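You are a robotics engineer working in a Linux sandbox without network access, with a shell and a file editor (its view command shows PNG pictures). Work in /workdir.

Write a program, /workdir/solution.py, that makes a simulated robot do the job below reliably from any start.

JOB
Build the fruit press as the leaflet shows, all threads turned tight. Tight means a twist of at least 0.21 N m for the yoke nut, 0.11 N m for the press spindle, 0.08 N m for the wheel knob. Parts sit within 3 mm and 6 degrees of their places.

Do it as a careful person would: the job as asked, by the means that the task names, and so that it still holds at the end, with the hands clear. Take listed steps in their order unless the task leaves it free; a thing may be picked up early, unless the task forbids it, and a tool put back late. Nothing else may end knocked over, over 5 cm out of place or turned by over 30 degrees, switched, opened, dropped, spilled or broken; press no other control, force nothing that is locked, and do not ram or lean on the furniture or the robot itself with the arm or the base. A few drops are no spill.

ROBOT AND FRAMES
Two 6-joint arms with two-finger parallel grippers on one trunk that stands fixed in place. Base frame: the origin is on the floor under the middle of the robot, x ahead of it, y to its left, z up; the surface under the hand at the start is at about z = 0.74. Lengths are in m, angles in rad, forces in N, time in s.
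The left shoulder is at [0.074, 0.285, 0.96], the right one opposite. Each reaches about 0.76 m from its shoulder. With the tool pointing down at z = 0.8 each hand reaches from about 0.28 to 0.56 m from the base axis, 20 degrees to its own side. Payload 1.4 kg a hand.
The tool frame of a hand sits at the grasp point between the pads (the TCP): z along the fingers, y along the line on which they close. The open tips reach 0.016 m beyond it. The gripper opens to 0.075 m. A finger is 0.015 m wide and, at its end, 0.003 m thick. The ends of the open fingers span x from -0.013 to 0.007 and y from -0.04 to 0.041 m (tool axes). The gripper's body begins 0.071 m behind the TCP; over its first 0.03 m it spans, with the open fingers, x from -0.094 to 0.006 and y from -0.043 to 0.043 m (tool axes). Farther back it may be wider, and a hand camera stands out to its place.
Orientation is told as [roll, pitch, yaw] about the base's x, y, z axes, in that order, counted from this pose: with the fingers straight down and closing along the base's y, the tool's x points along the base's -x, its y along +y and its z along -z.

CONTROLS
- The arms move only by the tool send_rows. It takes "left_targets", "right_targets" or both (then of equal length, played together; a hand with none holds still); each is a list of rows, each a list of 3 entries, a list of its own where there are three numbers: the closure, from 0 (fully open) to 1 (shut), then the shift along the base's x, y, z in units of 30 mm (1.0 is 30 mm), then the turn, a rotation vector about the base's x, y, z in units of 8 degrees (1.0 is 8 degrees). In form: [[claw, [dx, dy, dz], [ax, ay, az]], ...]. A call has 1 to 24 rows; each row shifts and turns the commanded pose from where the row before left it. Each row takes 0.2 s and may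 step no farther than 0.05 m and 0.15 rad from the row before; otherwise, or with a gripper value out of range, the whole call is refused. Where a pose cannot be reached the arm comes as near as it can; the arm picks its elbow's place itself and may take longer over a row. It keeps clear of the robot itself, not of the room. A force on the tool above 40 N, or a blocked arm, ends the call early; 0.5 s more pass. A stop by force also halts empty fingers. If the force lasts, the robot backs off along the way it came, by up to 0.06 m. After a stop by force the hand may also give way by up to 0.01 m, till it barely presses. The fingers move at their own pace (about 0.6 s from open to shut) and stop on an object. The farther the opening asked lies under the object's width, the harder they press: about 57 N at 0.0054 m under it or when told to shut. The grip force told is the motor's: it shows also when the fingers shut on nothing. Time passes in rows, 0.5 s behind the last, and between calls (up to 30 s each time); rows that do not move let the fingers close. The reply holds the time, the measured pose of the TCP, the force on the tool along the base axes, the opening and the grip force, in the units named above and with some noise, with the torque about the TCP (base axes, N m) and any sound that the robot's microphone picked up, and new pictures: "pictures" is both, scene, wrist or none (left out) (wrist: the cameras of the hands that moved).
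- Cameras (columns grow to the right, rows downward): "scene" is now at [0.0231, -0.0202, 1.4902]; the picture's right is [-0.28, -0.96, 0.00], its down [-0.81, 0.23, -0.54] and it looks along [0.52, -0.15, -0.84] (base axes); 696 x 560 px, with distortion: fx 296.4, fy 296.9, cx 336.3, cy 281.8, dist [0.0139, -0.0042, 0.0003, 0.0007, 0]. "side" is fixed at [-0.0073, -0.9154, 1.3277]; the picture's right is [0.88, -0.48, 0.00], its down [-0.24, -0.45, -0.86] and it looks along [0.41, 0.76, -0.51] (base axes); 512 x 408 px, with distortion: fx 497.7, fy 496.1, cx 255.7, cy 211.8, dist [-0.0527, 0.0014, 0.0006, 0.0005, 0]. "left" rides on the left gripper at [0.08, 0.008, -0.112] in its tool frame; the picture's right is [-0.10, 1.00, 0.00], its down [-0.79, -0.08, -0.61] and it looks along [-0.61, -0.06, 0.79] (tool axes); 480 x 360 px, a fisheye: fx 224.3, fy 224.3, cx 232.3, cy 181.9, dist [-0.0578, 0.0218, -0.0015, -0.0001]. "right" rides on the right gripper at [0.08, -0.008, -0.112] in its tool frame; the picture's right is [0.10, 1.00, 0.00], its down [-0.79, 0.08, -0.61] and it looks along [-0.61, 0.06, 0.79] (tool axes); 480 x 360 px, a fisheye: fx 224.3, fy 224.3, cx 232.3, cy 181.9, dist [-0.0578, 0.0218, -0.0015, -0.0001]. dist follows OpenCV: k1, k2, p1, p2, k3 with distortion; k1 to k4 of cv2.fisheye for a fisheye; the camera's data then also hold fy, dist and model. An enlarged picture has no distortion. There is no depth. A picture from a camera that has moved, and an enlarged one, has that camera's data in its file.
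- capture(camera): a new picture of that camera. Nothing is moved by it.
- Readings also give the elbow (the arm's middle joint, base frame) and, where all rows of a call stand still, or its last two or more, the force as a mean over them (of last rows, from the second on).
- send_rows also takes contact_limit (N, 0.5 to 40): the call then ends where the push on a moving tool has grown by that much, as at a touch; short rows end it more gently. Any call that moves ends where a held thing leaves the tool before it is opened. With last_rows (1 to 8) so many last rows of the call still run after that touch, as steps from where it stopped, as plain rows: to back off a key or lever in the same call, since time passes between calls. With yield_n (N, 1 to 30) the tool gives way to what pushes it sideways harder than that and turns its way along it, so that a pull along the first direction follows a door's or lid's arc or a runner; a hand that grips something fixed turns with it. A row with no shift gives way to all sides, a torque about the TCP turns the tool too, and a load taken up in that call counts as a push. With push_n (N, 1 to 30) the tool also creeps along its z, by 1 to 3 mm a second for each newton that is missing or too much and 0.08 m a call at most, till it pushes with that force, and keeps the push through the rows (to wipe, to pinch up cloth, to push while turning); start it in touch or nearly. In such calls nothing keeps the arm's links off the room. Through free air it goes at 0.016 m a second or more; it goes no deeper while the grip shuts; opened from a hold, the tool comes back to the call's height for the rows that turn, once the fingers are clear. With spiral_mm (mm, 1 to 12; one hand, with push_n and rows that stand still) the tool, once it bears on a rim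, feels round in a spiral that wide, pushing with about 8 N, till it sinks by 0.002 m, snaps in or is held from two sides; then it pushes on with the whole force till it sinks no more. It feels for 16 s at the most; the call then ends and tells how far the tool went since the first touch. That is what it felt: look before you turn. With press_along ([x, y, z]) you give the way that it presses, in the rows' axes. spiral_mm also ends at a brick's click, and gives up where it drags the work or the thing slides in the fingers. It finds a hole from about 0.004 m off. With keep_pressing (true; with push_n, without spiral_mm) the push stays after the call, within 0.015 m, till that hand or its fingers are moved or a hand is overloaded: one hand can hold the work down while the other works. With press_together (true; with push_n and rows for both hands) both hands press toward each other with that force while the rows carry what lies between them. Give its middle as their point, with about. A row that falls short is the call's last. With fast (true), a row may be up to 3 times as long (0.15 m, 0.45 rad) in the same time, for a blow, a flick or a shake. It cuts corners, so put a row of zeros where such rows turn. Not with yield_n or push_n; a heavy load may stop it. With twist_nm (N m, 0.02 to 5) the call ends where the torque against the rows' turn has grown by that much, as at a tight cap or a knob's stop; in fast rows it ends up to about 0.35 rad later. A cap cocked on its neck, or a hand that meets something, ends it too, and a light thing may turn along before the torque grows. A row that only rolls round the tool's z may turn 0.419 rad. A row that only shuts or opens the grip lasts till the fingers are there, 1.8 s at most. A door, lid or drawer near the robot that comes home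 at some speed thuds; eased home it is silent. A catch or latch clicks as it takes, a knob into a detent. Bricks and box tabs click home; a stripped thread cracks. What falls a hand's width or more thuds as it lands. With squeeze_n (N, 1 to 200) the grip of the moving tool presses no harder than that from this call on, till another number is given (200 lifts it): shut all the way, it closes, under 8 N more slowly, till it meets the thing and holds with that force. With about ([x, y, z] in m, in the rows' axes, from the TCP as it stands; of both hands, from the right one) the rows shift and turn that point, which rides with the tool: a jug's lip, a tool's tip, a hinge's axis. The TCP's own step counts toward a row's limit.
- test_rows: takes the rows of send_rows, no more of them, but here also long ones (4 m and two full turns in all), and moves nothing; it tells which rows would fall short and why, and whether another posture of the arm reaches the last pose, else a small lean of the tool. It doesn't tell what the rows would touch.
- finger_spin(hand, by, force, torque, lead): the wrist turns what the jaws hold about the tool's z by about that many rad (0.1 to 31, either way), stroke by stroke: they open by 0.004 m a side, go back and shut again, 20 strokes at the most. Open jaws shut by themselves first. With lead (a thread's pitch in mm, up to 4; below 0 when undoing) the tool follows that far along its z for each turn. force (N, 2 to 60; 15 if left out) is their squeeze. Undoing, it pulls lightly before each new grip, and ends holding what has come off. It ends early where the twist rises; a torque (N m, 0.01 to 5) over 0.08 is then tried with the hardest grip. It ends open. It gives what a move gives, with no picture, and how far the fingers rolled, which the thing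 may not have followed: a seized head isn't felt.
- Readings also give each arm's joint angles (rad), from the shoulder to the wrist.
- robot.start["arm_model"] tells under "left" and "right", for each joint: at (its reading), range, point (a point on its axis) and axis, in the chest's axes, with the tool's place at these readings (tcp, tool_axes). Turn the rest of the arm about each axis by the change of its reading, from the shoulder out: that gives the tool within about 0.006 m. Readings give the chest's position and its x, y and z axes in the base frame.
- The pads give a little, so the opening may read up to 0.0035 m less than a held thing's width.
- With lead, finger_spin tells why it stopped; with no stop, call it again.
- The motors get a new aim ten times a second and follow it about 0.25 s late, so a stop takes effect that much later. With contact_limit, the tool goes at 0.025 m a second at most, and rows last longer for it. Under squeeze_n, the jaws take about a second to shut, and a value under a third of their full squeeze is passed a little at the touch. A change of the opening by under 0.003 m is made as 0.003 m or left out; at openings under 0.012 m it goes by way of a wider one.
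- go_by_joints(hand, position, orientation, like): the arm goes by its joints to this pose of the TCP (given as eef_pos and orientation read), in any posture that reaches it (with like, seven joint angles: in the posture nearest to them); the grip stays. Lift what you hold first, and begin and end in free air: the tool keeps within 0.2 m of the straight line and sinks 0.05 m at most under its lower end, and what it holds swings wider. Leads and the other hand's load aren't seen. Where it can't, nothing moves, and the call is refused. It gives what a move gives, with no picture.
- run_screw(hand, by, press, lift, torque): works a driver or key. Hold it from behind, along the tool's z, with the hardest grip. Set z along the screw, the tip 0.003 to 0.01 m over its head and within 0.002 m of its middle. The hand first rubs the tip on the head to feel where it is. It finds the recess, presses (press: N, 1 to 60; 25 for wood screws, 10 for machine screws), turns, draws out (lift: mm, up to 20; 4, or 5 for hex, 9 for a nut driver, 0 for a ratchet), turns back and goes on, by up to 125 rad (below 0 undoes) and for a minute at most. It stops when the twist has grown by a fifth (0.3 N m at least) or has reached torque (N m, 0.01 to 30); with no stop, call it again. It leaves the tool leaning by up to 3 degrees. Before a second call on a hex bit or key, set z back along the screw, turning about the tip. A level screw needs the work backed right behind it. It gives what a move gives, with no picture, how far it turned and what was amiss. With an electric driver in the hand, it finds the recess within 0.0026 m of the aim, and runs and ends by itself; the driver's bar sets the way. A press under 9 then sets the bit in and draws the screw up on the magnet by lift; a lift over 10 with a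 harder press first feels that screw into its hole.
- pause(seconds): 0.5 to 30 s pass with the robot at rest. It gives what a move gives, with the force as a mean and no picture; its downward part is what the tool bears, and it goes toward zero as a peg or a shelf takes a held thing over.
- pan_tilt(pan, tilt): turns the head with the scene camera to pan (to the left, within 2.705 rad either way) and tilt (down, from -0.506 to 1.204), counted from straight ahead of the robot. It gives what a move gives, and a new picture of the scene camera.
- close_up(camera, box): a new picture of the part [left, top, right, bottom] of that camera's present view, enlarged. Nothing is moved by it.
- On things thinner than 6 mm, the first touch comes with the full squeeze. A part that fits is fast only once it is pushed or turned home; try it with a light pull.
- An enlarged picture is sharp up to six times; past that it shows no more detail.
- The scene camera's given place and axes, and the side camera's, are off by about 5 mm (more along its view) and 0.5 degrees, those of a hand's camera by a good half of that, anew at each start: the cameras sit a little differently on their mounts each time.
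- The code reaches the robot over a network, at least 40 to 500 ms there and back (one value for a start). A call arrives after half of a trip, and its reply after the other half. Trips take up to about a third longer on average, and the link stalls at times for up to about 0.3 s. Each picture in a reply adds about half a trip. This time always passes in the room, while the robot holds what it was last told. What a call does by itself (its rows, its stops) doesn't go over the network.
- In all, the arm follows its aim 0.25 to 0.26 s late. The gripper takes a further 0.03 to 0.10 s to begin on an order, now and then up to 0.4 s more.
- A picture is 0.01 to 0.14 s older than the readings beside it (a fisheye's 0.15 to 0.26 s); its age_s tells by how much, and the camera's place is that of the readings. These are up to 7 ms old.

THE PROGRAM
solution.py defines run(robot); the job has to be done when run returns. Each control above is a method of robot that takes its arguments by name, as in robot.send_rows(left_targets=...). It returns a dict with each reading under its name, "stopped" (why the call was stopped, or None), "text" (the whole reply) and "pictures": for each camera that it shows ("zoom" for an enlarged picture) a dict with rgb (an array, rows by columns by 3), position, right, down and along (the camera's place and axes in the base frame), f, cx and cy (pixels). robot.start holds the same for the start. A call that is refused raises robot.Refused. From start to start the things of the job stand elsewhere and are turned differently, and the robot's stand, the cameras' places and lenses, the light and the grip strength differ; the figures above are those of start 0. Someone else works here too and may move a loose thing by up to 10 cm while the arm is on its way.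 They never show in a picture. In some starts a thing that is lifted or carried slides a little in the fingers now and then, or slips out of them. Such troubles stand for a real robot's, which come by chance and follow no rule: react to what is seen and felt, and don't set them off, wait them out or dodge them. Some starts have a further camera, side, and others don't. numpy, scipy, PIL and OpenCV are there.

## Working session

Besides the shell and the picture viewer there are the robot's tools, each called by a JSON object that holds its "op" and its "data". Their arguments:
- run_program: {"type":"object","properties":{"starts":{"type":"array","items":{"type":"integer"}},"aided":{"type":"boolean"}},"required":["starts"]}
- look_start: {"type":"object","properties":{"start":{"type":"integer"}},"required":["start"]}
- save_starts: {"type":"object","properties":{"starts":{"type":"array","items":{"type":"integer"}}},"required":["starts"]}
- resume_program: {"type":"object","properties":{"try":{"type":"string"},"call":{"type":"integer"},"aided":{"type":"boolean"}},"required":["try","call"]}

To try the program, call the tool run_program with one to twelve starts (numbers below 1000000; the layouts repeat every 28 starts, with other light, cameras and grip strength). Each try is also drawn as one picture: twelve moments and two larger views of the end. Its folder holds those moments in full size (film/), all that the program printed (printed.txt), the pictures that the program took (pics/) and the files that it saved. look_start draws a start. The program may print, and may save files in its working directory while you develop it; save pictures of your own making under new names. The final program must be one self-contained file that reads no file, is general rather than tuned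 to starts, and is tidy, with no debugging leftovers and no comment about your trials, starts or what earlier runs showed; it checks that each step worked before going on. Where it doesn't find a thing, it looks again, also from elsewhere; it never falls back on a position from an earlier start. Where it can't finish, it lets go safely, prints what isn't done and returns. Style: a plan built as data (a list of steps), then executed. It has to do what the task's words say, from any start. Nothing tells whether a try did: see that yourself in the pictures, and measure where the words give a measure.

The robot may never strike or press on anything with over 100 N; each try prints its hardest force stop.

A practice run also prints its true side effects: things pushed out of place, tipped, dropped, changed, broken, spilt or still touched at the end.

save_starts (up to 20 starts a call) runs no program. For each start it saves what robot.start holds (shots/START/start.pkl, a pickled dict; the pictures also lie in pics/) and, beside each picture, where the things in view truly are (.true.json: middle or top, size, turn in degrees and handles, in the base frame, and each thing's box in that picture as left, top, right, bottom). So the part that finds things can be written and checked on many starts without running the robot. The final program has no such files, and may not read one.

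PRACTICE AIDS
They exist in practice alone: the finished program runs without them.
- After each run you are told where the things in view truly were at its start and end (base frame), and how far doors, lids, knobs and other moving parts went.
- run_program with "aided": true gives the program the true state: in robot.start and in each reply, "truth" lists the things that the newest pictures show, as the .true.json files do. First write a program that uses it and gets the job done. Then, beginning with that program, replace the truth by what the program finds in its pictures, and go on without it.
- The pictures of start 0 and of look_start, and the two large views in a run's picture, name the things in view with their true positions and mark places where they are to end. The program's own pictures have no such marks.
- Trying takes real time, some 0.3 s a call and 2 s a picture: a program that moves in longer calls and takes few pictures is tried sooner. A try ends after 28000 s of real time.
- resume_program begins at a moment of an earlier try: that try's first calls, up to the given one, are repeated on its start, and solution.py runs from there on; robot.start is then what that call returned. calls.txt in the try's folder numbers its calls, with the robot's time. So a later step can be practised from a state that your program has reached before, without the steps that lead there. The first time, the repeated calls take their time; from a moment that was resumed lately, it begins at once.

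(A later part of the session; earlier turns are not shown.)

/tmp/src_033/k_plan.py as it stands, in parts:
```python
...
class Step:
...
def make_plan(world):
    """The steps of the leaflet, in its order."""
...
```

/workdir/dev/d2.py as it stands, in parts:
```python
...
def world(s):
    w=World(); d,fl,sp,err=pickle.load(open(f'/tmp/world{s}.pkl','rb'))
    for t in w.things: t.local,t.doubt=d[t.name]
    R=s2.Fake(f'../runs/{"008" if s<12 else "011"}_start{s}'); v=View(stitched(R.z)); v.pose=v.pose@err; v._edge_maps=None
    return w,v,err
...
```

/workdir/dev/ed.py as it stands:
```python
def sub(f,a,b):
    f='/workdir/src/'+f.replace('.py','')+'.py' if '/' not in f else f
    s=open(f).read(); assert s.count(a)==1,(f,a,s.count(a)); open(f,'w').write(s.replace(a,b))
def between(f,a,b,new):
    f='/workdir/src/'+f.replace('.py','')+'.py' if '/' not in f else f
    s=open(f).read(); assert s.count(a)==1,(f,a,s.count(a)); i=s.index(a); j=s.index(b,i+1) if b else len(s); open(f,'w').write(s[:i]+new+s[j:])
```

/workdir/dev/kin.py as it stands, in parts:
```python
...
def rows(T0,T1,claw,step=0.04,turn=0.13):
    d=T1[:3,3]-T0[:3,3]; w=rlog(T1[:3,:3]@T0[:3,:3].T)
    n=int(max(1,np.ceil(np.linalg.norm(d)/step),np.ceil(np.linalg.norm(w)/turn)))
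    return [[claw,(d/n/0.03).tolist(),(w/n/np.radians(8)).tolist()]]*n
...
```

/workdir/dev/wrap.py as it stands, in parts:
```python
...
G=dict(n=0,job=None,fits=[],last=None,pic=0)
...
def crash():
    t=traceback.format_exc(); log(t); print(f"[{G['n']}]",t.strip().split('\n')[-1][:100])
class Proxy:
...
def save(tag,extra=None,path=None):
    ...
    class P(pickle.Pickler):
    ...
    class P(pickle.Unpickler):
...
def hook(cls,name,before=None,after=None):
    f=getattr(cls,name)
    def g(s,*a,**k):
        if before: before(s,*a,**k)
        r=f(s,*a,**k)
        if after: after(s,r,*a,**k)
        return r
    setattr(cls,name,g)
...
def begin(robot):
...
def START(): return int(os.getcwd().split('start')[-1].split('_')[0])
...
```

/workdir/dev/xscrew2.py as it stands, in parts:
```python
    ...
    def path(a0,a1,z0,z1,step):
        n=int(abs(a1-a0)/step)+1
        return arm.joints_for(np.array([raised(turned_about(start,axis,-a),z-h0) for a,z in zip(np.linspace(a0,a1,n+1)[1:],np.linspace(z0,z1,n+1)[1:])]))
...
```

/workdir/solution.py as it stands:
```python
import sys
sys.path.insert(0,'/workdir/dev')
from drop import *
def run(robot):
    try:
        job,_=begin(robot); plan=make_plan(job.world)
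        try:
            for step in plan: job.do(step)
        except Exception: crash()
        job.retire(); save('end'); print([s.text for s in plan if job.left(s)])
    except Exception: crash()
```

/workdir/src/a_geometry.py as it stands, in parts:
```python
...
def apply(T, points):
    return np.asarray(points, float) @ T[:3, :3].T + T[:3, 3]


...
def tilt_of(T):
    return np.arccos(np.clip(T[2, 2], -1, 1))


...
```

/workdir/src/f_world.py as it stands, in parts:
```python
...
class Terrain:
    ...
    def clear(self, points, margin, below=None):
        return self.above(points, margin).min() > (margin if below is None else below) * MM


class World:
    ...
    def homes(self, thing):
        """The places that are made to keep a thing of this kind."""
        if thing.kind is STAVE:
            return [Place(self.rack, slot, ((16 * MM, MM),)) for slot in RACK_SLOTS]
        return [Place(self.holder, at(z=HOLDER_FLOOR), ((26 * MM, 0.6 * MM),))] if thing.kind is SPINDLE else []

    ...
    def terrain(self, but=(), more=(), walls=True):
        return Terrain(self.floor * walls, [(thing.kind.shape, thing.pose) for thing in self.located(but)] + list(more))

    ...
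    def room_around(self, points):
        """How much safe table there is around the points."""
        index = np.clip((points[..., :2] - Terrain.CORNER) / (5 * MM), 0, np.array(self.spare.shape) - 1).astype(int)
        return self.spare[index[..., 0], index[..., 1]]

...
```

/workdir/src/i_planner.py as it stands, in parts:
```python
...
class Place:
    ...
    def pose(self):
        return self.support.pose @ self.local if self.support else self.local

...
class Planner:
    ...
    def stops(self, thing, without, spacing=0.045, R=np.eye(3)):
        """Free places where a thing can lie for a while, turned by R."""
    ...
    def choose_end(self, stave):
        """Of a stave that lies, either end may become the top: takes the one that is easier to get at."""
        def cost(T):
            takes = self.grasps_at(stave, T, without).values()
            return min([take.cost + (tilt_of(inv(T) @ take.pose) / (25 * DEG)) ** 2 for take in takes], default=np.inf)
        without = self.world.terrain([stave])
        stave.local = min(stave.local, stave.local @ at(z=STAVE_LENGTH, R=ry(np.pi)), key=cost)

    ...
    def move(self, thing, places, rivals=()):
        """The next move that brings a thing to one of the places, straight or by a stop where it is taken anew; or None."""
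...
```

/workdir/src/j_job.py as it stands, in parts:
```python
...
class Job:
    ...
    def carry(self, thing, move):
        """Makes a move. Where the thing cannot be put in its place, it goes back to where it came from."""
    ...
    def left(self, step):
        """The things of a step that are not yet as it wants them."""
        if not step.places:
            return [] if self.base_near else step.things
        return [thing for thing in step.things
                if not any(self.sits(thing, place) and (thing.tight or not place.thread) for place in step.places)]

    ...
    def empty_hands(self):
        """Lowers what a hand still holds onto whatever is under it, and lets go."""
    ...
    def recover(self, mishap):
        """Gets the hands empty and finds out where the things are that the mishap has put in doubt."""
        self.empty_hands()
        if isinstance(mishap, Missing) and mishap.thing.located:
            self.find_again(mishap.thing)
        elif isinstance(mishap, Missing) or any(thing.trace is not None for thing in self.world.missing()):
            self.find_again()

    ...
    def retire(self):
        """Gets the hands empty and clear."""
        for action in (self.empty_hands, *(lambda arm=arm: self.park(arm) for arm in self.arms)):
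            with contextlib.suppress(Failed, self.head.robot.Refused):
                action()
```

```bash
cd /workdir/dev; export OMP_NUM_THREADS=1 OPENBLAS_NUM_THREADS=1; cat > e_.py <<'E'
from ed import *
between('i_planner','        places = [place for place in places if without.clear(apply(place.pose, skin), 18, -1)','    def choose_end(','''        return [place for place in places if without.clear(points := apply(place.pose, skin), 18, -1)
                and without.clear(points, 45, -100) and self.world.room_around(points).min() > 0.025]

    def stopovers(self, thing, without, first, last):
        """Groups of stops on a thing's way from the first arm to the last; each group may lead on to those before it."""
        def handy_for(arms, R=np.eye(3)):
            return sorted(self.stops(thing, without, R=R), key=lambda stop: max(
                abs(norm(stop.pose[:2, 3] - SHOULDER[arm.hand][:2]) - 0.36) for arm in arms))
        yield [home for home in self.world.homes(thing)
               if without.clear(apply(home.pose, thing.kind.shape.skin * 0.8), 0, -3)] + handy_for([first, last])[:16]
        for R in thing.kind.rests if tilt_of(thing.pose) > 20 * DEG else ():
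            yield handy_for([first], R)[:48]
        yield handy_for([first])[:50]

''')
E
python3 e_.py; python3 p2.py 2 & python3 p2.py 12; wait; cat p3.py | head -40; cat ../runs/032_start3/solution.py
```

```text
2 pull30r sieve:r0 r0G6 r0 r10 r20 r10 r0m> r10 r20 r10 r20 r0 hoop:l40 block:r0 cap:r0 yoke:r0 nut:r0s3.2 nut:l0> nut:r0s3.2 spind:r10s2.7 wheel:l10> wheel:r10 knob:r0s3.2 [1249s 36cpu]
12 cap:l0> nut:l0> pull170l sieve:l0 r10 r10 r10G6 r10 r10 r20 r20 r10 r20 r40 hoop:l0 block:l50 cap:l0 yoke:r30m> yoke:l20 nut:r20s2.8 nut:l0s3.2 spind:r60s2.2 wheel:l20 knob:r20> knob:l10s2.8 [1368s 42cpu]
# random fallen poses: does the planner get the thing to its place?
from p2 import *
def upto(job,plan,k):
    w=job.world; goal,way=job.planner.site()
    for t in way:
        m=job.planner.move_aside(t,[(BASE.shape,blend(w.base.pose,goal,s)) for s in np.linspace(0,1,7)],goal[:3,3]); t.put(m.place.pose,None,ON_TABLE)
    w.base.put(goal,None,ON_TABLE); job.base_near=True
    for st in plan[1:k]:
        for t,p in zip(st.things,st.places): t.put(p.pose,p.support,p.slack); t.tight=True
def case(n,k,r,seed):
    rng=np.random.default_rng(seed); job=make(n); w=job.world; plan=make_plan(w); upto(job,plan,k); st=plan[k]; t=st.things[0]
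    R=t.kind.rests[r]; p0=t.middle; wo=w.terrain([t]); t.lose(p0)
    for _ in range(500):
        T=flat(*(p0[:2]+rng.normal(0,.06,2)),rng.uniform(0,6.3))@t.kind.shape.lying(R)
        if wo.clear(apply(T,t.kind.shape.skin),2,-1) and w.room_around(T[:3,3])>.01: break
    t.put(T,None,ON_TABLE); st.things=[t]; OUT.clear(); t0=time.time(); d=min(norm(T[:2,3]-s[:2]) for s in SHOULDER.values())
    gap=max([m for m in (2,5,10,20,40) if wo.clear(apply(T,t.kind.shape.skin),m,-1)],default=0)
    try: job.do(st)
    except KeyError as e: e=e.args[0]; OUT.append('FAILED '+str(e)+' @'+'<'.join(f.name for f in traceback.extract_tb(e.__traceback__)[::-1] if f.name!='g')[:30])
    print(n,k,r,seed,f'd{d*1e3:.0f} gap{gap}',' '.join(OUT),f'{time.time()-t0:.0f}s',flush=True)
if __name__=='__main__':
    for n in map(int,sys.argv[1:]):
        for k,r in ((2,0),(2,0),(2,1),(4,0),(5,0),(5,1),(6,0),(7,0),(7,1),(8,0),(10,0),(10,1)):
            G['seed']=G.get('seed',0)+1; case(n,k,r,n*100+G['seed'])
import sys
sys.path.insert(0,'/workdir/dev')
from xscrew2 import *
from drop import *
def turn_over(job,t):
    P=job.planner
    for _ in range(5):
        if tilt_of(t.pose)>2.8: return
        wo=job.world.terrain([t]); takes=P.grasps_at(t,t.pose,wo); onward=[]; best=None
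        for R,n in ((ANY_WAY_UP[1],3),(ANY_WAY_UP[0],24),(np.eye(3),3)):
            for s in sorted(P.stops(t,wo,R=R),key=lambda s:abs(norm(s.pose[:2,3]-SHOULDER['right'][:2])-.38)+.3*norm(s.pose[:3,3]-[.3,0,.74]))[:n]:
                there=P.grasps_at(t,s.pose,wo); rest=0 if n==3 and R[2,2]<0 else min([there[k].cost+g[k].cost+c+3 for g,c in onward for k in there.keys()&g.keys()],default=None)
                if rest is None: continue
                onward.append((there,rest)); m=P.pair(takes,there,s)
                if m: m.cost+=rest; best=cheapest([best,m])
        job.carry(t,best)
def upright(job,t):
    P=job.planner
    for _ in range(6):
        try:
            if t.located and tilt_of(t.pose)<.3: return
            if not t.located: raise Missing(t)
            wo=job.world.terrain([t]); goal=min(P.stops(t,wo),key=lambda s:abs(norm(s.pose[:2,3]-SHOULDER['right'][:2])-.4)+.3*norm(s.pose[:3,3]-t.middle))
            m=P.move(t,[goal])
            job.carry(t,m) if m else job.rake(t,*P.rake(t))
        except Failed as e: job.recover(e)
def flips(job,plan):
    w=job.world
    try:
        job.rake(w.hoop,*job.planner.rake(w.hoop))
    except Failed as e: crash(); job.recover(e)
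    for t in (w.knob,w.cap,w.nuts[0]):
        try:
            turn_over(job,t)
            log('NOTE forget',t.name,fmt(t.middle*1e3)); t.lose(t.middle); job.find_again()
            if t.located:
                g=cheapest(job.planner.grasps_at(t,t.pose,w.terrain([t])).values()); job.close_in(t,g); job.go(g.arm,raised(g.arm.pose,.06),None,False)
            upright(job,t)
        except Failed as e: crash(); job.recover(e)
def drops(job,plan):
    job.do(plan[0]); job.do(plan[1]); rows=[6,7,5,9,12]; seen=set()
    def inject(j,t,m):
        if t.kind is STAVE and t not in seen and m.place.support is j.world.sieve:
            seen.add(t)
            if len(seen)%2 and rows: G['drop']=rows.pop(0)
    hook(Job,'carry',inject)
    job.do(plan[2])
def run(robot):
    try:
        job,_=begin(robot); plan=make_plan(job.world)
        try:
            if START()==3: flips(job,plan)
            elif START()==2: drops(job,plan)
            else:
                del plan[2:4]
                for step in plan: job.do(step)
        except Exception: crash()
        job.retire(); print([s.text for s in plan if job.left(s)])
    except Exception: crash()
```

```bash
cd /workdir; cat > dev/sol_mix.py <<'E'
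import sys
sys.path.insert(0,'/workdir/dev')
from drop import *
class Over(Exception): pass
def late(j,*a):
    if G['last']['time']>G.get('limit',1e9): raise Over
hook(Job,'advance',late)
def stave_drops(job,plan,rows):
    G['limit']=1550; job.do(plan[0]); job.do(plan[1]); seen=set()
    def inject(j,t,m):
        if t.kind is STAVE and t not in seen and m.place.support is j.world.sieve and t.support is j.world.rack:
            seen.add(t)
            if len(seen)%3 and rows: G['drop']=rows.pop(0)
    hook(Job,'carry',inject)
    job.do(plan[2])
def part_drops(job,plan,names):
    G['limit']=1500; w=job.world; P=job.planner; rng=np.random.default_rng(START())
    sits=Job.sits
    Job.sits=lambda j,t,p: (t.located and not t.astray and tilt_of(t.pose)<.1 and G.get('drop') is None and t.support is None) if p.support is None else sits(j,t,p)
    for name in names:
        t=getattr(w,name); wo=w.terrain([t])
        if not t.located: continue
        goal=w.homes(t)[0] if t is w.spindle else min(P.stops(t,wo),key=lambda s:abs(norm(s.pose[:3,3]-t.middle)-.12)+.5*abs(min(norm(s.pose[:2,3]-x[:2]) for x in SHOULDER.values())-.36))
        G['drop']=int(rng.integers(6,10))
        if t is w.spindle:
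            m=P.move(t,[goal])
            try: job.carry(t,m)
            except Failed as e: job.recover(e)
        try: job.do(Step('practise '+name,[t],[goal]))
        except Failed: crash(); job.empty_hands()
def run(robot):
    try:
        job,_=begin(robot); plan=make_plan(job.world)
        try:
            if START()==33: stave_drops(job,plan,[7,8,6,9,5,10,7])
            elif START()==36: part_drops(job,plan,['cap','knob','block','spindle','yoke','wheel','cap','knob','sieve','knob','cap'])
            else:
                for step in plan: job.do(step)
        except Exception: crash()
        job.retire(); save('end'); print([s.text for s in plan if job.left(s)])
    except Exception: crash()
E
cp dev/sol_mix.py solution.py
```

```text
(no output)
```

{"op": "run_program", "data": {"starts": [30,35,33,36]}}

```text
start 30: the program ran to its end; ended at 804 s after 406 calls; force stops 0; side effects: none; picture: runs/034_start30/film.png
truly, at the start (base frame, m): press base middle [0.446, -0.196, 0.826], turned -91.0 degrees; sieve base middle [0.41, 0.061, 0.749], turned -99.0 degrees; beech stave middle [0.225, -0.325, 0.786], turned -19.0 degrees; beech stave middle [0.207, -0.377, 0.786], turned -19.0 degrees; beech stave middle [0.189, -0.429, 0.786], turned -19.0 degrees; beech stave middle [0.171, -0.481, 0.786], turned -19.0 degrees; beech stave middle [0.153, -0.533, 0.786], turned -19.0 degrees; beech stave middle [0.278, -0.343, 0.786], turned -19.0 degrees; beech stave middle [0.26, -0.395, 0.786], turned -19.0 degrees; beech stave middle [0.242, -0.447, 0.786], turned -19.0 degrees; beech stave middle [0.224, -0.499, 0.786], turned -19.0 degrees; beech stave middle [0.206, -0.551, 0.786], turned -19.0 degrees; top hoop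 middle [0.598, 0.056, 0.747], turned 101.0 degrees; press block middle [0.489, -0.437, 0.782], turned -177.0 degrees; thrust cap middle [0.255, -0.255, 0.748], turned -90.0 degrees; press yoke middle [0.321, -0.468, 0.752], turned -97.0 degrees
truly, at the end (base frame, m): press base middle [0.42, -0.196, 0.826], turned -92.0 degrees; sieve base middle [0.433, -0.197, 0.771], turned 124.0 degrees; beech stave middle [0.48, -0.183, 0.803], turned -164.0 degrees; beech stave middle [0.479, -0.214, 0.803], turned -20.0 degrees; beech stave middle [0.189, -0.429, 0.786], turned -19.0 degrees; beech stave middle [0.386, -0.18, 0.803], turned 161.0 degrees; beech stave middle [0.404, -0.156, 0.803], turned 125.0 degrees; beech stave middle [0.461, -0.238, 0.803], turned -56.0 degrees; beech stave middle [0.434, -0.147, 0.803], turned 88.0 degrees; beech stave middle [0.431, -0.247, 0.803], turned 89.0 degrees; beech stave middle [0.463, -0.158, 0.803], turned 52.0 degrees; beech stave middle [0.384, -0.211, 0.803], turned -163.0 degrees; top hoop middle [0.598, 0.056, 0.747], turned 101.0 degrees; press block middle [0.489, -0.437, 0.782], turned -177.0 degrees; thrust cap middle [0.255, -0.255, 0.748], turned -90.0 degrees; press yoke middle [0.321, -0.468, 0.752], turned -97.0 degrees
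[404] lib.FellShort: the right arm falls short
['stand the ten staves in the pockets', 'set the hoop over the staves', 'lower the block into the basket', 'set the cap on the block', 'lay the yoke on the posts', 'screw the two nuts tight', 'screw the spindle down tight', 'set the wheel on the spindle', 'screw the knob tight']

start 35: the program ran to its end; ended at 1473 s after 704 calls; force stops 0; side effects: none; picture: runs/034_start35/film.png
truly, at the start (base frame, m): press base middle [0.524, -0.081, 0.826], turned -98.0 degrees; sieve base middle [0.509, 0.2, 0.749], turned -124.0 degrees; beech stave middle [0.331, -0.247, 0.786], turned -19.0 degrees; beech stave middle [0.313, -0.299, 0.786], turned -19.0 degrees; beech stave middle [0.295, -0.351, 0.786], turned -19.0 degrees; beech stave middle [0.277, -0.403, 0.786], turned -19.0 degrees; beech stave middle [0.258, -0.454, 0.786], turned -19.0 degrees; beech stave middle [0.384, -0.265, 0.786], turned -19.0 degrees; beech stave middle [0.366, -0.317, 0.786], turned -19.0 degrees; beech stave middle [0.348, -0.369, 0.786], turned -19.0 degrees; beech stave middle [0.329, -0.421, 0.786], turned -19.0 degrees; beech stave middle [0.311, -0.473, 0.786], turned -19.0 degrees; top hoop middle [0.715, 0.176, 0.747], turned -75.0 degrees; press block middle [0.595, -0.315, 0.782], turned -37.0 degrees; thrust cap middle [0.385, 0.098, 0.748], turned -94.0 degrees; press yoke middle [0.423, -0.322, 0.752], turned -109.0 degrees
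truly, at the end (base frame, m): press base middle [0.384, -0.083, 0.826], turned -99.0 degrees; sieve base middle [0.396, -0.082, 0.771], turned 153.0 degrees; beech stave middle [0.404, -0.033, 0.803], turned -99.0 degrees; beech stave middle [0.445, -0.075, 0.803], turned 9.0 degrees; beech stave middle [0.418, -0.127, 0.803], turned -63.0 degrees; beech stave middle [0.347, -0.09, 0.803], turned -171.0 degrees; beech stave middle [0.361, -0.117, 0.803], turned -135.0 degrees; beech stave middle [0.374, -0.038, 0.803], turned -63.0 degrees; beech stave middle [0.352, -0.059, 0.803], turned -27.0 degrees; beech stave middle [0.44, -0.105, 0.803], turned -27.0 degrees; beech stave middle [0.388, -0.131, 0.803], turned 81.0 degrees; beech stave middle [0.431, -0.047, 0.803], turned 45.0 degrees; top hoop middle [0.397, -0.083, 0.836], turned -99.0 degrees; press block middle [0.395, -0.081, 0.807], turned -146.0 degrees; thrust cap middle [0.395, -0.081, 0.844], turned -97.0 degrees; press yoke middle [0.396, -0.084, 0.894], turned 81.0 degrees
[]

start 33: the program ran to its end; ended at 1370 s after 595 calls; force stops 0; side effects: none; picture: runs/034_start33/film.png
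truly, at the start (base frame, m): press base middle [0.42, -0.23, 0.826], turned -109.0 degrees; sieve base middle [0.43, 0.038, 0.749], turned -111.0 degrees; beech stave middle [0.214, -0.414, 0.786], turned -17.0 degrees; beech stave middle [0.197, -0.466, 0.786], turned -17.0 degrees; beech stave middle [0.181, -0.519, 0.786], turned -17.0 degrees; beech stave middle [0.165, -0.571, 0.786], turned -17.0 degrees; beech stave middle [0.149, -0.624, 0.786], turned -17.0 degrees; beech stave middle [0.267, -0.43, 0.786], turned -17.0 degrees; beech stave middle [0.251, -0.483, 0.786], turned -17.0 degrees; beech stave middle [0.235, -0.535, 0.786], turned -17.0 degrees; beech stave middle [0.218, -0.588, 0.786], turned -17.0 degrees; beech stave middle [0.202, -0.64, 0.786], turned -17.0 degrees; top hoop middle [0.555, -0.083, 0.747], turned -118.0 degrees; press block middle [0.437, -0.461, 0.782], turned -91.0 degrees; thrust cap middle [0.224, -0.26, 0.748], turned 135.0 degrees; press yoke middle [0.319, -0.497, 0.752], turned -100.0 degrees
truly, at the end (base frame, m): press base middle [0.42, -0.23, 0.826], turned -109.0 degrees; sieve base middle [0.43, -0.233, 0.771], turned -73.0 degrees; beech stave middle [0.47, -0.263, 0.803], turned 144.0 degrees; beech stave middle [0.39, -0.204, 0.803], turned -36.0 degrees; beech stave middle [0.471, -0.204, 0.803], turned 35.0 degrees; beech stave middle [0.416, -0.186, 0.803], turned 107.0 degrees; beech stave middle [0.434, -0.226, 0.777], turned -109.0 degrees; beech stave middle [0.414, -0.281, 0.803], turned 71.0 degrees; beech stave middle [0.38, -0.232, 0.803], turned 180.0 degrees; beech stave middle [0.48, -0.234, 0.803], turned -1.0 degrees; beech stave middle [0.445, -0.281, 0.803], turned 108.0 degrees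; beech stave middle [0.446, -0.186, 0.803], turned -109.0 degrees; top hoop middle [0.555, -0.083, 0.747], turned -118.0 degrees; press block middle [0.437, -0.461, 0.782], turned -91.0 degrees; thrust cap middle [0.224, -0.26, 0.748], turned 135.0 degrees; press yoke middle [0.319, -0.497, 0.752], turned -100.0 degrees
[593] lib.Missing: the stave 4 is not where it was
['stand the ten staves in the pockets', 'set the hoop over the staves', 'lower the block into the basket', 'set the cap on the block', 'lay the yoke on the posts', 'screw the two nuts tight', 'screw the spindle down tight', 'set the wheel on the spindle', 'screw the knob tight']

start 36: the program ran to its end; ended at 236 s after 158 calls; force stops 0; side effects: none; picture: runs/034_start36/film.png
truly, at the start (base frame, m): press base middle [0.425, -0.176, 0.826], turned -109.0 degrees; sieve base middle [0.431, 0.044, 0.749], turned -84.0 degrees; beech stave middle [0.222, -0.365, 0.786], turned -5.0 degrees; beech stave middle [0.218, -0.42, 0.786], turned -5.0 degrees; beech stave middle [0.213, -0.474, 0.786], turned -5.0 degrees; beech stave middle [0.208, -0.529, 0.786], turned -5.0 degrees; beech stave middle [0.204, -0.584, 0.786], turned -5.0 degrees; beech stave middle [0.278, -0.37, 0.786], turned -5.0 degrees; beech stave middle [0.274, -0.424, 0.786], turned -5.0 degrees; beech stave middle [0.269, -0.479, 0.786], turned -5.0 degrees; beech stave middle [0.264, -0.534, 0.786], turned -5.0 degrees; beech stave middle [0.26, -0.589, 0.786], turned -5.0 degrees; top hoop middle [0.652, 0.088, 0.747], turned 23.0 degrees; press block middle [0.485, -0.386, 0.782], turned -166.0 degrees; thrust cap middle [0.248, -0.302, 0.748], turned -92.0 degrees; press yoke middle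 [0.322, -0.434, 0.752], turned -104.0 degrees
truly, at the end (base frame, m): press base middle [0.425, -0.176, 0.826], turned -109.0 degrees; sieve base middle [0.431, 0.044, 0.749], turned -84.0 degrees; beech stave middle [0.222, -0.365, 0.786], turned -5.0 degrees; beech stave middle [0.218, -0.42, 0.786], turned -5.0 degrees; beech stave middle [0.213, -0.474, 0.786], turned -5.0 degrees; beech stave middle [0.208, -0.529, 0.786], turned -5.0 degrees; beech stave middle [0.204, -0.584, 0.786], turned -5.0 degrees; beech stave middle [0.278, -0.37, 0.786], turned -5.0 degrees; beech stave middle [0.274, -0.424, 0.786], turned -5.0 degrees; beech stave middle [0.269, -0.479, 0.786], turned -5.0 degrees; beech stave middle [0.264, -0.534, 0.786], turned -5.0 degrees; beech stave middle [0.26, -0.589, 0.786], turned -5.0 degrees; top hoop middle [0.652, 0.088, 0.747], turned 23.0 degrees; press block middle [0.478, -0.34, 0.782], turned -159.0 degrees; thrust cap middle [0.298, -0.207, 0.748], turned -17.0 degrees; press yoke middle [0.322, -0.434, 0.752], turned -104.0 degrees
[158] ValueError: min() iterable argument is empty
['stand the base where the hands reach over it', 'lay the sieve in the dish', 'stand the ten staves in the pockets', 'set the hoop over the staves', 'lower the block into the basket', 'set the cap on the block', 'lay the yoke on the posts', 'screw the two nuts tight', 'screw the spindle down tight', 'set the wheel on the spindle', 'screw the knob tight']
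```

```bash
cd /workdir; python3 dev/sm.py runs/034_start30 | cut -c1-190 | sed -n '1,60p'
```

```text
== runs/034_start30
  40 TEXT None left hand out of reach, approached as far as the arm can: row 9 (row 9: the arm would meet the robot's body; short by 0.
  43 TEXT None left hand out of reach, approached as far as the arm can: row 1 (row 1: the arm would meet the robot's body; short by 0.
  44 TEXT None left hand out of reach, approached as far as the arm can: row 1 (row 1: the arm would meet the robot's body; short by 0.
  45 TEXT None left hand out of reach, approached as far as the arm can: row 1 (row 1: the arm would meet the robot's body; short by 0.
  46 TEXT None left hand out of reach, approached as far as the arm can: row 1 (row 1: the arm would meet the robot's body; short by 0.
  96 TEXT None left hand out of reach, approached as far as the arm can: row 6 (row 6: the arm would meet the robot's body; short by 0.
  124 missing ['thrust cap']
  124 PULL (-40.0 0.5 0.0)
  141 TEXT stopped in row 2 (right hand): the arm was blocked; the commanded pose is now the measured one stopped in row 2 (right hand):
146 sieve right 0/0 10/10 1.2 @145 put@154
  155 TEXT stopped in row 4 (right hand): the held thing left the tool; the commanded pose is now the measured one stopped in row 4 (rig
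  156 NOTE mishap the right arm stopped in row 4 (right hand): the held thing left the tool; the commanded pose is now the measured one
  159 MISSING None ['sieve', 'thrust cap']
  166 FOUND rack (224 -436 752) tilt 0 None
  166 FOUND sieve (415 55 749) tilt 0 None
  166 FOUND thrust cap (264 -253 748) tilt 0 None
  166 NOTE still missing []
166 sieve right 0/0 10/10 1.8 @161 put@173 calls 7+12 looks 5 (-0.0 0.5 -0.3 0.1 -0.1 0.3)
185 stave 10 right 0/0 10/10 1.3 @184 put@192 calls 7+11 looks 5 (0.4 -0.2 0.1 -0.1 -0.0 0.2)
203 stave 5 right 0/0 10/10 1.6 @202 put@209 calls 6+11 looks 5 (0.1 -0.1 -0.0 -0.1 -0.1 -0.1)
220 stave 9 right 0/0 10/6 1.8 @219 put@226 calls 6+12 looks 5 (-0.1 0.1 -0.0 -0.3 -0.3 -0.4)
238 stave 4 right 10/10 10/10 2.2 @237 put@246 calls 8+12 looks 6 (0.1 -0.1 -0.0 0.3 -0.2 0.2)
258 stave 8 right 10/10 10/10 1.6 @257 put@265 calls 7+13 looks 5 (-0.0 -0.1 -0.0 -0.5 0.1 0.6)
278 stave 3 right 20/20 10/10 2.6 @277
  283 TEXT None right hand out of reach, approached as far as the arm can: row 6 (row 6: the arm would meet the robot's body; short by 0
  284 TEXT None right hand out of reach, approached as far as the arm can: row 6 (row 6: the arm would meet the robot's body; short by 0
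  284 NOTE mishap the right arm falls short
284 stave 7 right 10/10 10/10 1.9 @284 put@290 calls 6+18 looks 6 (1.6 0.2 -0.0 0.2 -1.5 -0.8)
308 stave 2 right 10/10 10/10 1.5 @307 put@313 calls 5+12 looks 5 (0.3 0.0 -0.0 -0.1 -0.0 0.9)
325 stave 6 right 1/0 10/10 1.5 @324 put@331 calls 6+13 looks 5 (0.4 -0.2 -0.2 -0.1 0.3 -0.7)
344 stave 1 right 20/20 10/10 2.4 @343 put@351 calls 7+14 looks 5 (1.5 0.2 0.1 -0.4 -1.2 -0.4)
365 stave 3 right 20/20 10/10 8.7 >home @364
  371 TEXT None right hand out of reach, approached as far as the arm can: row 8 (row 8: the arm would meet the robot's body; short by 0
  371 NOTE mishap the right arm falls short
371 stave 3 right 20/20 10/10 9.4 >home @371
  379 TEXT None right hand out of reach, approached as far as the arm can: row 3 (row 3: the arm would meet the robot's body; short by 0
  379 NOTE mishap the right arm falls short
379 stave 3 right 20/20 10/10 9.7 >home @379
  385 TEXT None right hand out of reach, approached as far as the arm can: row 10 (row 10: the arm would meet the robot's body; short by
  386 TEXT None right hand out of reach, approached as far as the arm can: row 4 (row 4: the arm would meet the robot's body; short by 0
  386 NOTE mishap the right arm falls short
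386 stave 3 right 20/20 10/10 10.3 >home @386
  391 TEXT None right hand out of reach, approached as far as the arm can: row 7 (row 7: the arm would meet the robot's body; short by 0
  391 NOTE mishap the right arm falls short
391 stave 3 right 20/20 10/10 9.4 >home @391
  396 TEXT None right hand out of reach, approached as far as the arm can: row 7 (row 7: the arm would meet the robot's body; short by 0
  396 NOTE mishap the right arm falls short
396 stave 3 right 20/20 10/10 10.2 >home @396
  404 TEXT None right hand out of reach, approached as far as the arm can: row 1 (row 1: the arm would meet the robot's body; short by 0
  !lib.FellShort: the right arm falls short
```

```bash
cd /workdir; python3 dev/sm.py runs/034_start33 | cut -c1-150 | head -90
```

```text
== runs/034_start33
11 sieve right 0/0 10/10 1.2 @6 put@23 calls 12+12 looks 8 (0.7 1.6 -0.4 -0.2 -0.2 0.2)
35 stave 1 right 0/0 10/10 1.4 @34 put@43
  45 TEXT None heard: thud
  46 NOTE dropped stave 1 from (406 -404 166)
  46 NOTE mishap dropped
  49 MISSING None ['stave 1']
  58 FOUND stave 1 (377 -518 744) tilt 90 None
  58 NOTE still missing []
58 stave 6 right 10/10 10/10 2.4 @56 put@64
  67 NOTE dropped stave 6 from (232 -414 135)
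  67 NOTE mishap dropped
  70 MISSING None ['stave 6']
  79 FOUND stave 6 (231 -482 774) tilt 90 None
  79 NOTE still missing []
79 stave 2 right 0/0 10/10 1.3 @77 put@85 calls 6+13 looks 5 (-0.3 -0.0 -0.2 -0.2 0.0 -0.3)
98 stave 7 right 3/0 10/6 1.7 @97 put@105
  108 NOTE dropped stave 7 from (246 -553 225)
  108 NOTE mishap dropped
  111 MISSING None ['stave 7']
  120 FOUND stave 7 (190 -488 776) tilt 88 None
  123 FOUND stave 9 (167 -596 785) tilt 26 None
  123 NOTE still missing []
123 stave 3 right 0/0 10/10 1.2 @121 put@129
  131 TEXT None heard: thud
  132 NOTE dropped stave 3 from (345 -513 162)
  132 NOTE mishap dropped
  135 MISSING None ['stave 3']
  144 FOUND stave 3 (353 -600 744) tilt 90 None
  144 NOTE still missing []
144 stave 8 right 1/0 10/10 1.4 @142 put@150 calls 6+12 looks 5 (-0.1 0.0 -0.1 0.4 0.0 -0.1)
162 stave 4 right 1/0 10/10 1.3 @161 put@169
  172 NOTE dropped stave 4 from (257 -612 157)
  172 NOTE mishap dropped
  175 MISSING None ['stave 4']
  184 FOUND stave 4 (165 -532 781) tilt 78 None
  184 NOTE still missing []
184 stave 9 right 6/20 10/10 1.8 @182 put@190 calls 6+13 looks 5 (-0.4 0.1 0.1 -0.6 -0.1 0.2)
203 stave 5 right 1/0 10/10 1.2 @202 put@210
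  212 TEXT None heard: thud
  213 NOTE dropped stave 5 from (357 -563 159)
  213 NOTE mishap dropped
  216 MISSING None ['stave 5']
  225 FOUND stave 5 (318 -682 744) tilt 90 None
  228 FOUND stave 10 (189 -696 744) tilt 90 None
  228 NOTE still missing []
228 stave 10 right 40/50 6/10 15.6 >home @226 put@234 calls 6+12 looks 5 (0.0 -0.1 -0.1 0.8 -0.4 0.2)
246 stave 10 right 1/0 10/10 1.2 @245 put@252 calls 6+12 looks 5 (-0.3 -0.1 -0.1 0.3 -0.3 -0.5)
264 stave 1 right 20/70 6/10 18.8 >home @263 put@272 calls 8+14 looks 6 (-0.0 0.2 -0.1 -0.2 -0.7 -0.7)
286 stave 1 right 10/10 10/10 1.8 @285 put@293 calls 7+12 looks 5 (0.2 -0.0 -0.1 -0.7 0.1 -0.4)
305 stave 6 right 41/50 10/10 17.2 >home @304 put@314 calls 9+12 looks 5 (0.2 0.4 0.3 -0.7 -0.3 1.4)
326 stave 6 right 11/10 10/10 1.8 @325 put@334 calls 8+13 looks 5 (0.0 0.1 -0.1 -0.2 -0.1 0.2)
347 stave 7 right 30/60 10/10 16.5 >home @346 put@354 calls 7+12 looks 5 (-0.5 -0.3 -0.0 -0.1 2.1 0.8)
366 stave 7 right 10/10 10/10 2.2 @365 put@373 calls 7+14 looks 5 (-0.2 -0.1 0.0 0.5 0.1 -0.0)
387 stave 3 right 0/0 10/10 23.7 >table @386 put@394 calls 7+10 looks 4 (0.0 -0.9 -0.5 -0.2 0.0 0.0)
404 stave 3 right 40/50 10/10 16.2 >home @403 put@411 calls 7+12 looks 5 (0.3 0.9 0.4 0.2 -1.4 0.8)
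423 stave 3 right 1/0 10/10 2.5 @422 put@428 calls 5+18 looks 6 (-0.1 0.0 -0.1 -0.1 -0.2 0.2)
446 stave 4 right 33/50 10/10 14.6 >home @445
  452 NOTE mishap the stave 4 is not where it was
  452 MISSING stave 4 []
  462 FOUND stave 4 (154 -580 771) tilt 90 None
  462 NOTE still missing []
462 stave 5 right 30/60 10/10 17.0 >home @460 put@468 calls 6+13 looks 6 (0.4 6.5 -0.5 -0.4 -0.8 -1.0)
481 stave 5 right 1/0 10/6 2.3 @479 put@487 calls 6+21 looks 6 (-0.1 -0.0 -0.0 0.4 0.0 -0.3)
508 stave 4 right 25/10 6/10 27.6 >table @507
  515 NOTE mishap the stave 4 is not where it was
  515 MISSING stave 4 []
  525 FOUND stave 4 (152 -573 770) tilt 89 None
  525 NOTE still missing []
525 stave 4 right 34/60 10/10 17.5 >home @523
  530 NOTE mishap the stave 4 is not where it was
  530 MISSING stave 4 []
  540 FOUND stave 4 (204 -425 766) tilt 95 None
  540 NOTE still missing []
540 stave 4 right 33/20 4/10 30.4 >table @538 calls 7+0 looks 5 (42.9 -138.5 373.3 26.3 -0.4 -29.6)
547 stave 4 right 49/40 10/10 19.0 >home @542
  554 NOTE mishap the stave 4 is not where it was
  554 MISSING stave 4 []
  567 FOUND stave 4 (162 -578 763) tilt 90 None
  567 NOTE still missing []
567 stave 4 right 2/0 10/10 24.6 >table @565
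  573 NOTE mishap the stave 4 is not where it was
  573 MISSING stave 4 []
  583 FOUND stave 4 (208 -426 768) tilt 90 None
  583 NOTE still missing []
583 stave 4 right 40/50 10/10 19.5 >home @581
  !lib.Missing: the stave 4 is not where it was
```

```bash
cd /workdir; python3 dev/sm.py runs/034_start36 runs/034_start35 | cut -c1-130 | grep -v '^[0-9]* stave' | head -70; grep -B12 ValueError runs/034_start36/log.txt | cut -c1-150 | head -20
```

```text
== runs/034_start36
11 thrust cap right 0/0 10/10 1.1 >table @6 put@24
  26 TEXT None heard: thud
  27 NOTE dropped thrust cap from (330 -283 135)
  27 NOTE mishap dropped
  30 MISSING None ['thrust cap']
  36 FOUND thrust cap (319 -298 748) tilt 0 None
  36 NOTE still missing []
36 thrust cap right 0/0 10/10 1.4 >table @31
  40 NOTE side thrust cap same ['162/82/72', '239/58/52'] put@43
  52 NOTE side thrust cap same ['163/86/79', '240/61/58'] calls 7+9 looks 4 (-2.6 1.6 0.0 0.0 0.0 0.0)
52 knob right 0/0 10/10 1.1 >table @51 put@60
  63 NOTE dropped knob from (309 -78 61)
  63 NOTE mishap dropped
  66 MISSING None ['knob']
  73 FOUND knob (389 -60 747) tilt 0 None
  73 NOTE still missing []
73 knob right 10/10 10/10 1.6 >table @68
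  76 NOTE side knob same ['126/69/63', '208/50/44'] put@79
  88 NOTE side knob same ['126/72/67', '208/44/34'] calls 6+9 looks 4 (0.7 -0.9 0.0 0.0 0.0 0.0)
88 press block right 10/10 10/10 1.9 >table @87
  95 NOTE mishap the press block is not where it was
  95 MISSING press block []
  102 FOUND press block (463 -326 782) tilt 0 None
  102 NOTE still missing []
102 press block right 0/0 10/10 1.6 >table @97 put@108
  111 NOTE dropped press block from (486 -349 57)
  111 NOTE mishap dropped
  114 MISSING None ['press block']
  120 FOUND press block (494 -329 782) tilt 0 None
  120 NOTE still missing []
120 press block right 10/10 10/10 2.4 >table @115 put@126 calls 6+9 looks 4 (-1.7 0.3 0.0 0.0 0.0 0.0)
135 spindle right 0/0 10/10 1.5 >home @134 calls 5+0 looks 3 (0.2 0.3 -0.0 0.4 -0.2 19.3)
140 spindle right 0/0 10/10 1.1 >home @137 put@146
  149 NOTE dropped spindle from (385 -451 100)
  149 NOTE mishap dropped
  152 MISSING None ['spindle']
  158 FOUND spindle (391 -453 802) tilt 0 holder
  158 NOTE still missing []
  !ValueError: min() iterable argument is empty
== runs/034_start35
13 first nut right 0/0 10/10 1.1 >table @6 put@25 calls 12+10 looks 7 (-2.1 0.6 0.0 0.0 0.0 -0.0)
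35 second nut right 0/0 10/10 1.1 >table @34 put@43 calls 8+10 looks 4 (-1.7 1.9 0.0 0.0 0.0 -0.0)
53 knob right 0/0 10/10 1.1 >table @52
  59 NOTE mishap the knob is not where it was
  59 MISSING knob []
  68 FOUND knob (392 -133 747) tilt 0 None
  68 NOTE still missing []
68 knob right 0/0 10/10 1.4 >table @61
  71 NOTE side knob same ['125/55/41', '207/39/31'] put@75
  84 NOTE side knob same ['125/52/41', '207/42/39'] calls 7+9 looks 4 (0.4 1.5 0.0 0.0 0.0 -0.0)
  84 PULL (-150.0 -3.4 0.0)
113 sieve left 0/0 10/10 1.8 @112 put@127 calls 14+15 looks 8 (-2.3 1.2 -0.5 -0.2 -0.2 0.2)
349 hoop left 50/50 10/10 9.3 @348 put@356 calls 7+12 looks 5 (1.0 -1.3 0.3 -0.2 -0.1 0.1)
368 press block right 10/10 10/10 3.8 @367 put@375 calls 7+14 looks 5 (-0.7 -0.4 -0.4 0.3 0.1 0.0)
389 thrust cap right 20/20 10/10 2.4 @388 put@396 calls 7+12 looks 5 (-0.1 0.5 0.3 0.7 0.2 0.0)
408 yoke right 0/0 10/10 2.2 @407 put@415 calls 7+15 looks 5 (-0.6 -0.4 -0.6 -0.6 0.4 -0.1)
430 second nut right 0/0 10/10 1.5 @429 put@437
  448 NOTE caught True screw@448
  478 TEXT stopped in row 13 (right hand): the torque grew by the amount asked; the commanded pose is now the measured one stopped
  480 TEXT stopped in row 5 (right hand): the torque grew by the amount asked; the commanded pose is now the measured one stopped 
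  481 SCREWED second nut True calls 7+48 looks 5 (-0.3 0.4 -0.2 0.3 1.4 -75.0)
485 first nut right 20/20 10/10 5.0 @484 put@491
  501 NOTE caught True screw@501
  545 TEXT stopped in row 4 (right hand): the torque grew by the amount asked; the commanded pose is now the measured one stopped 
  547 TEXT stopped in row 5 (right hand): the torque grew by the amount asked; the commanded pose is now the measured one stopped 
  548 SCREWED first nut True calls 6+61 looks 5 (0.1 -0.5 0.3 -0.1 1.2 -19.0)
552 spindle right 10/10 10/10 4.2 @551 calls 4+0 looks 3 (-199.4 99.6 -105.2 0.2 0.4 52.0)
556 spindle right 10/10 10/10 4.3 @553 put@563 screw@570
  600 TEXT stopped in row 17 (right hand): the torque grew by the amount asked; the commanded pose is now the measured one stopped
[152]  r rows7 z175 lag (2.1 -1.2 4.6) (-0.3 -0.2 0.1) F (-0 -0 -1) M (-0.01 -0.01 -0.01) w30.0
[152] MISSING None ['spindle']
[153]  r rows12 z565 lag (-4.2 -0.7 7.1) (-0.1 -1.5 -0.0) F (-0 -1 -2) M (-0.01 0.01 -0.01) w30.0
[158] FOUND spindle (391 -453 802) tilt 0 holder
[158] NOTE still missing []
[158] Traceback (most recent call last):
  File "solution.py", line 36, in run
    elif START()==36: part_drops(job,plan,['cap','knob','block','spindle','yoke','wheel','cap','knob','sieve','knob','cap'])
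                      ~~~~~~~~~~^^^^^^^^^^^^^^^^^^^^^^^^^^^^^^^^^^^^^^^^^^^^^^^^^^^^^^^^^^^^^^^^^^^^^^^^^^^^^^^^^^^^^^^^^^^^
  File "solution.py", line 23, in part_drops
    goal=w.homes(t)[0] if t is w.spindle else min(P.stops(t,wo),key=lambda s:abs(norm(s.pose[:3,3]-t.middle)-.12)+.5*abs(min(norm(s.pose[:2,3]-x[:2]) 
                                              ~~~^^^^^^^^^^^^^^^^^^^^^^^^^^^^^^^^^^^^^^^^^^^^^^^^^^^^^^^^^^^^^^^^^^^^^^^^^^^^^^^^^^^^^^^^^^^^^^^^^^^^^
ValueError: min() iterable argument is empty
```

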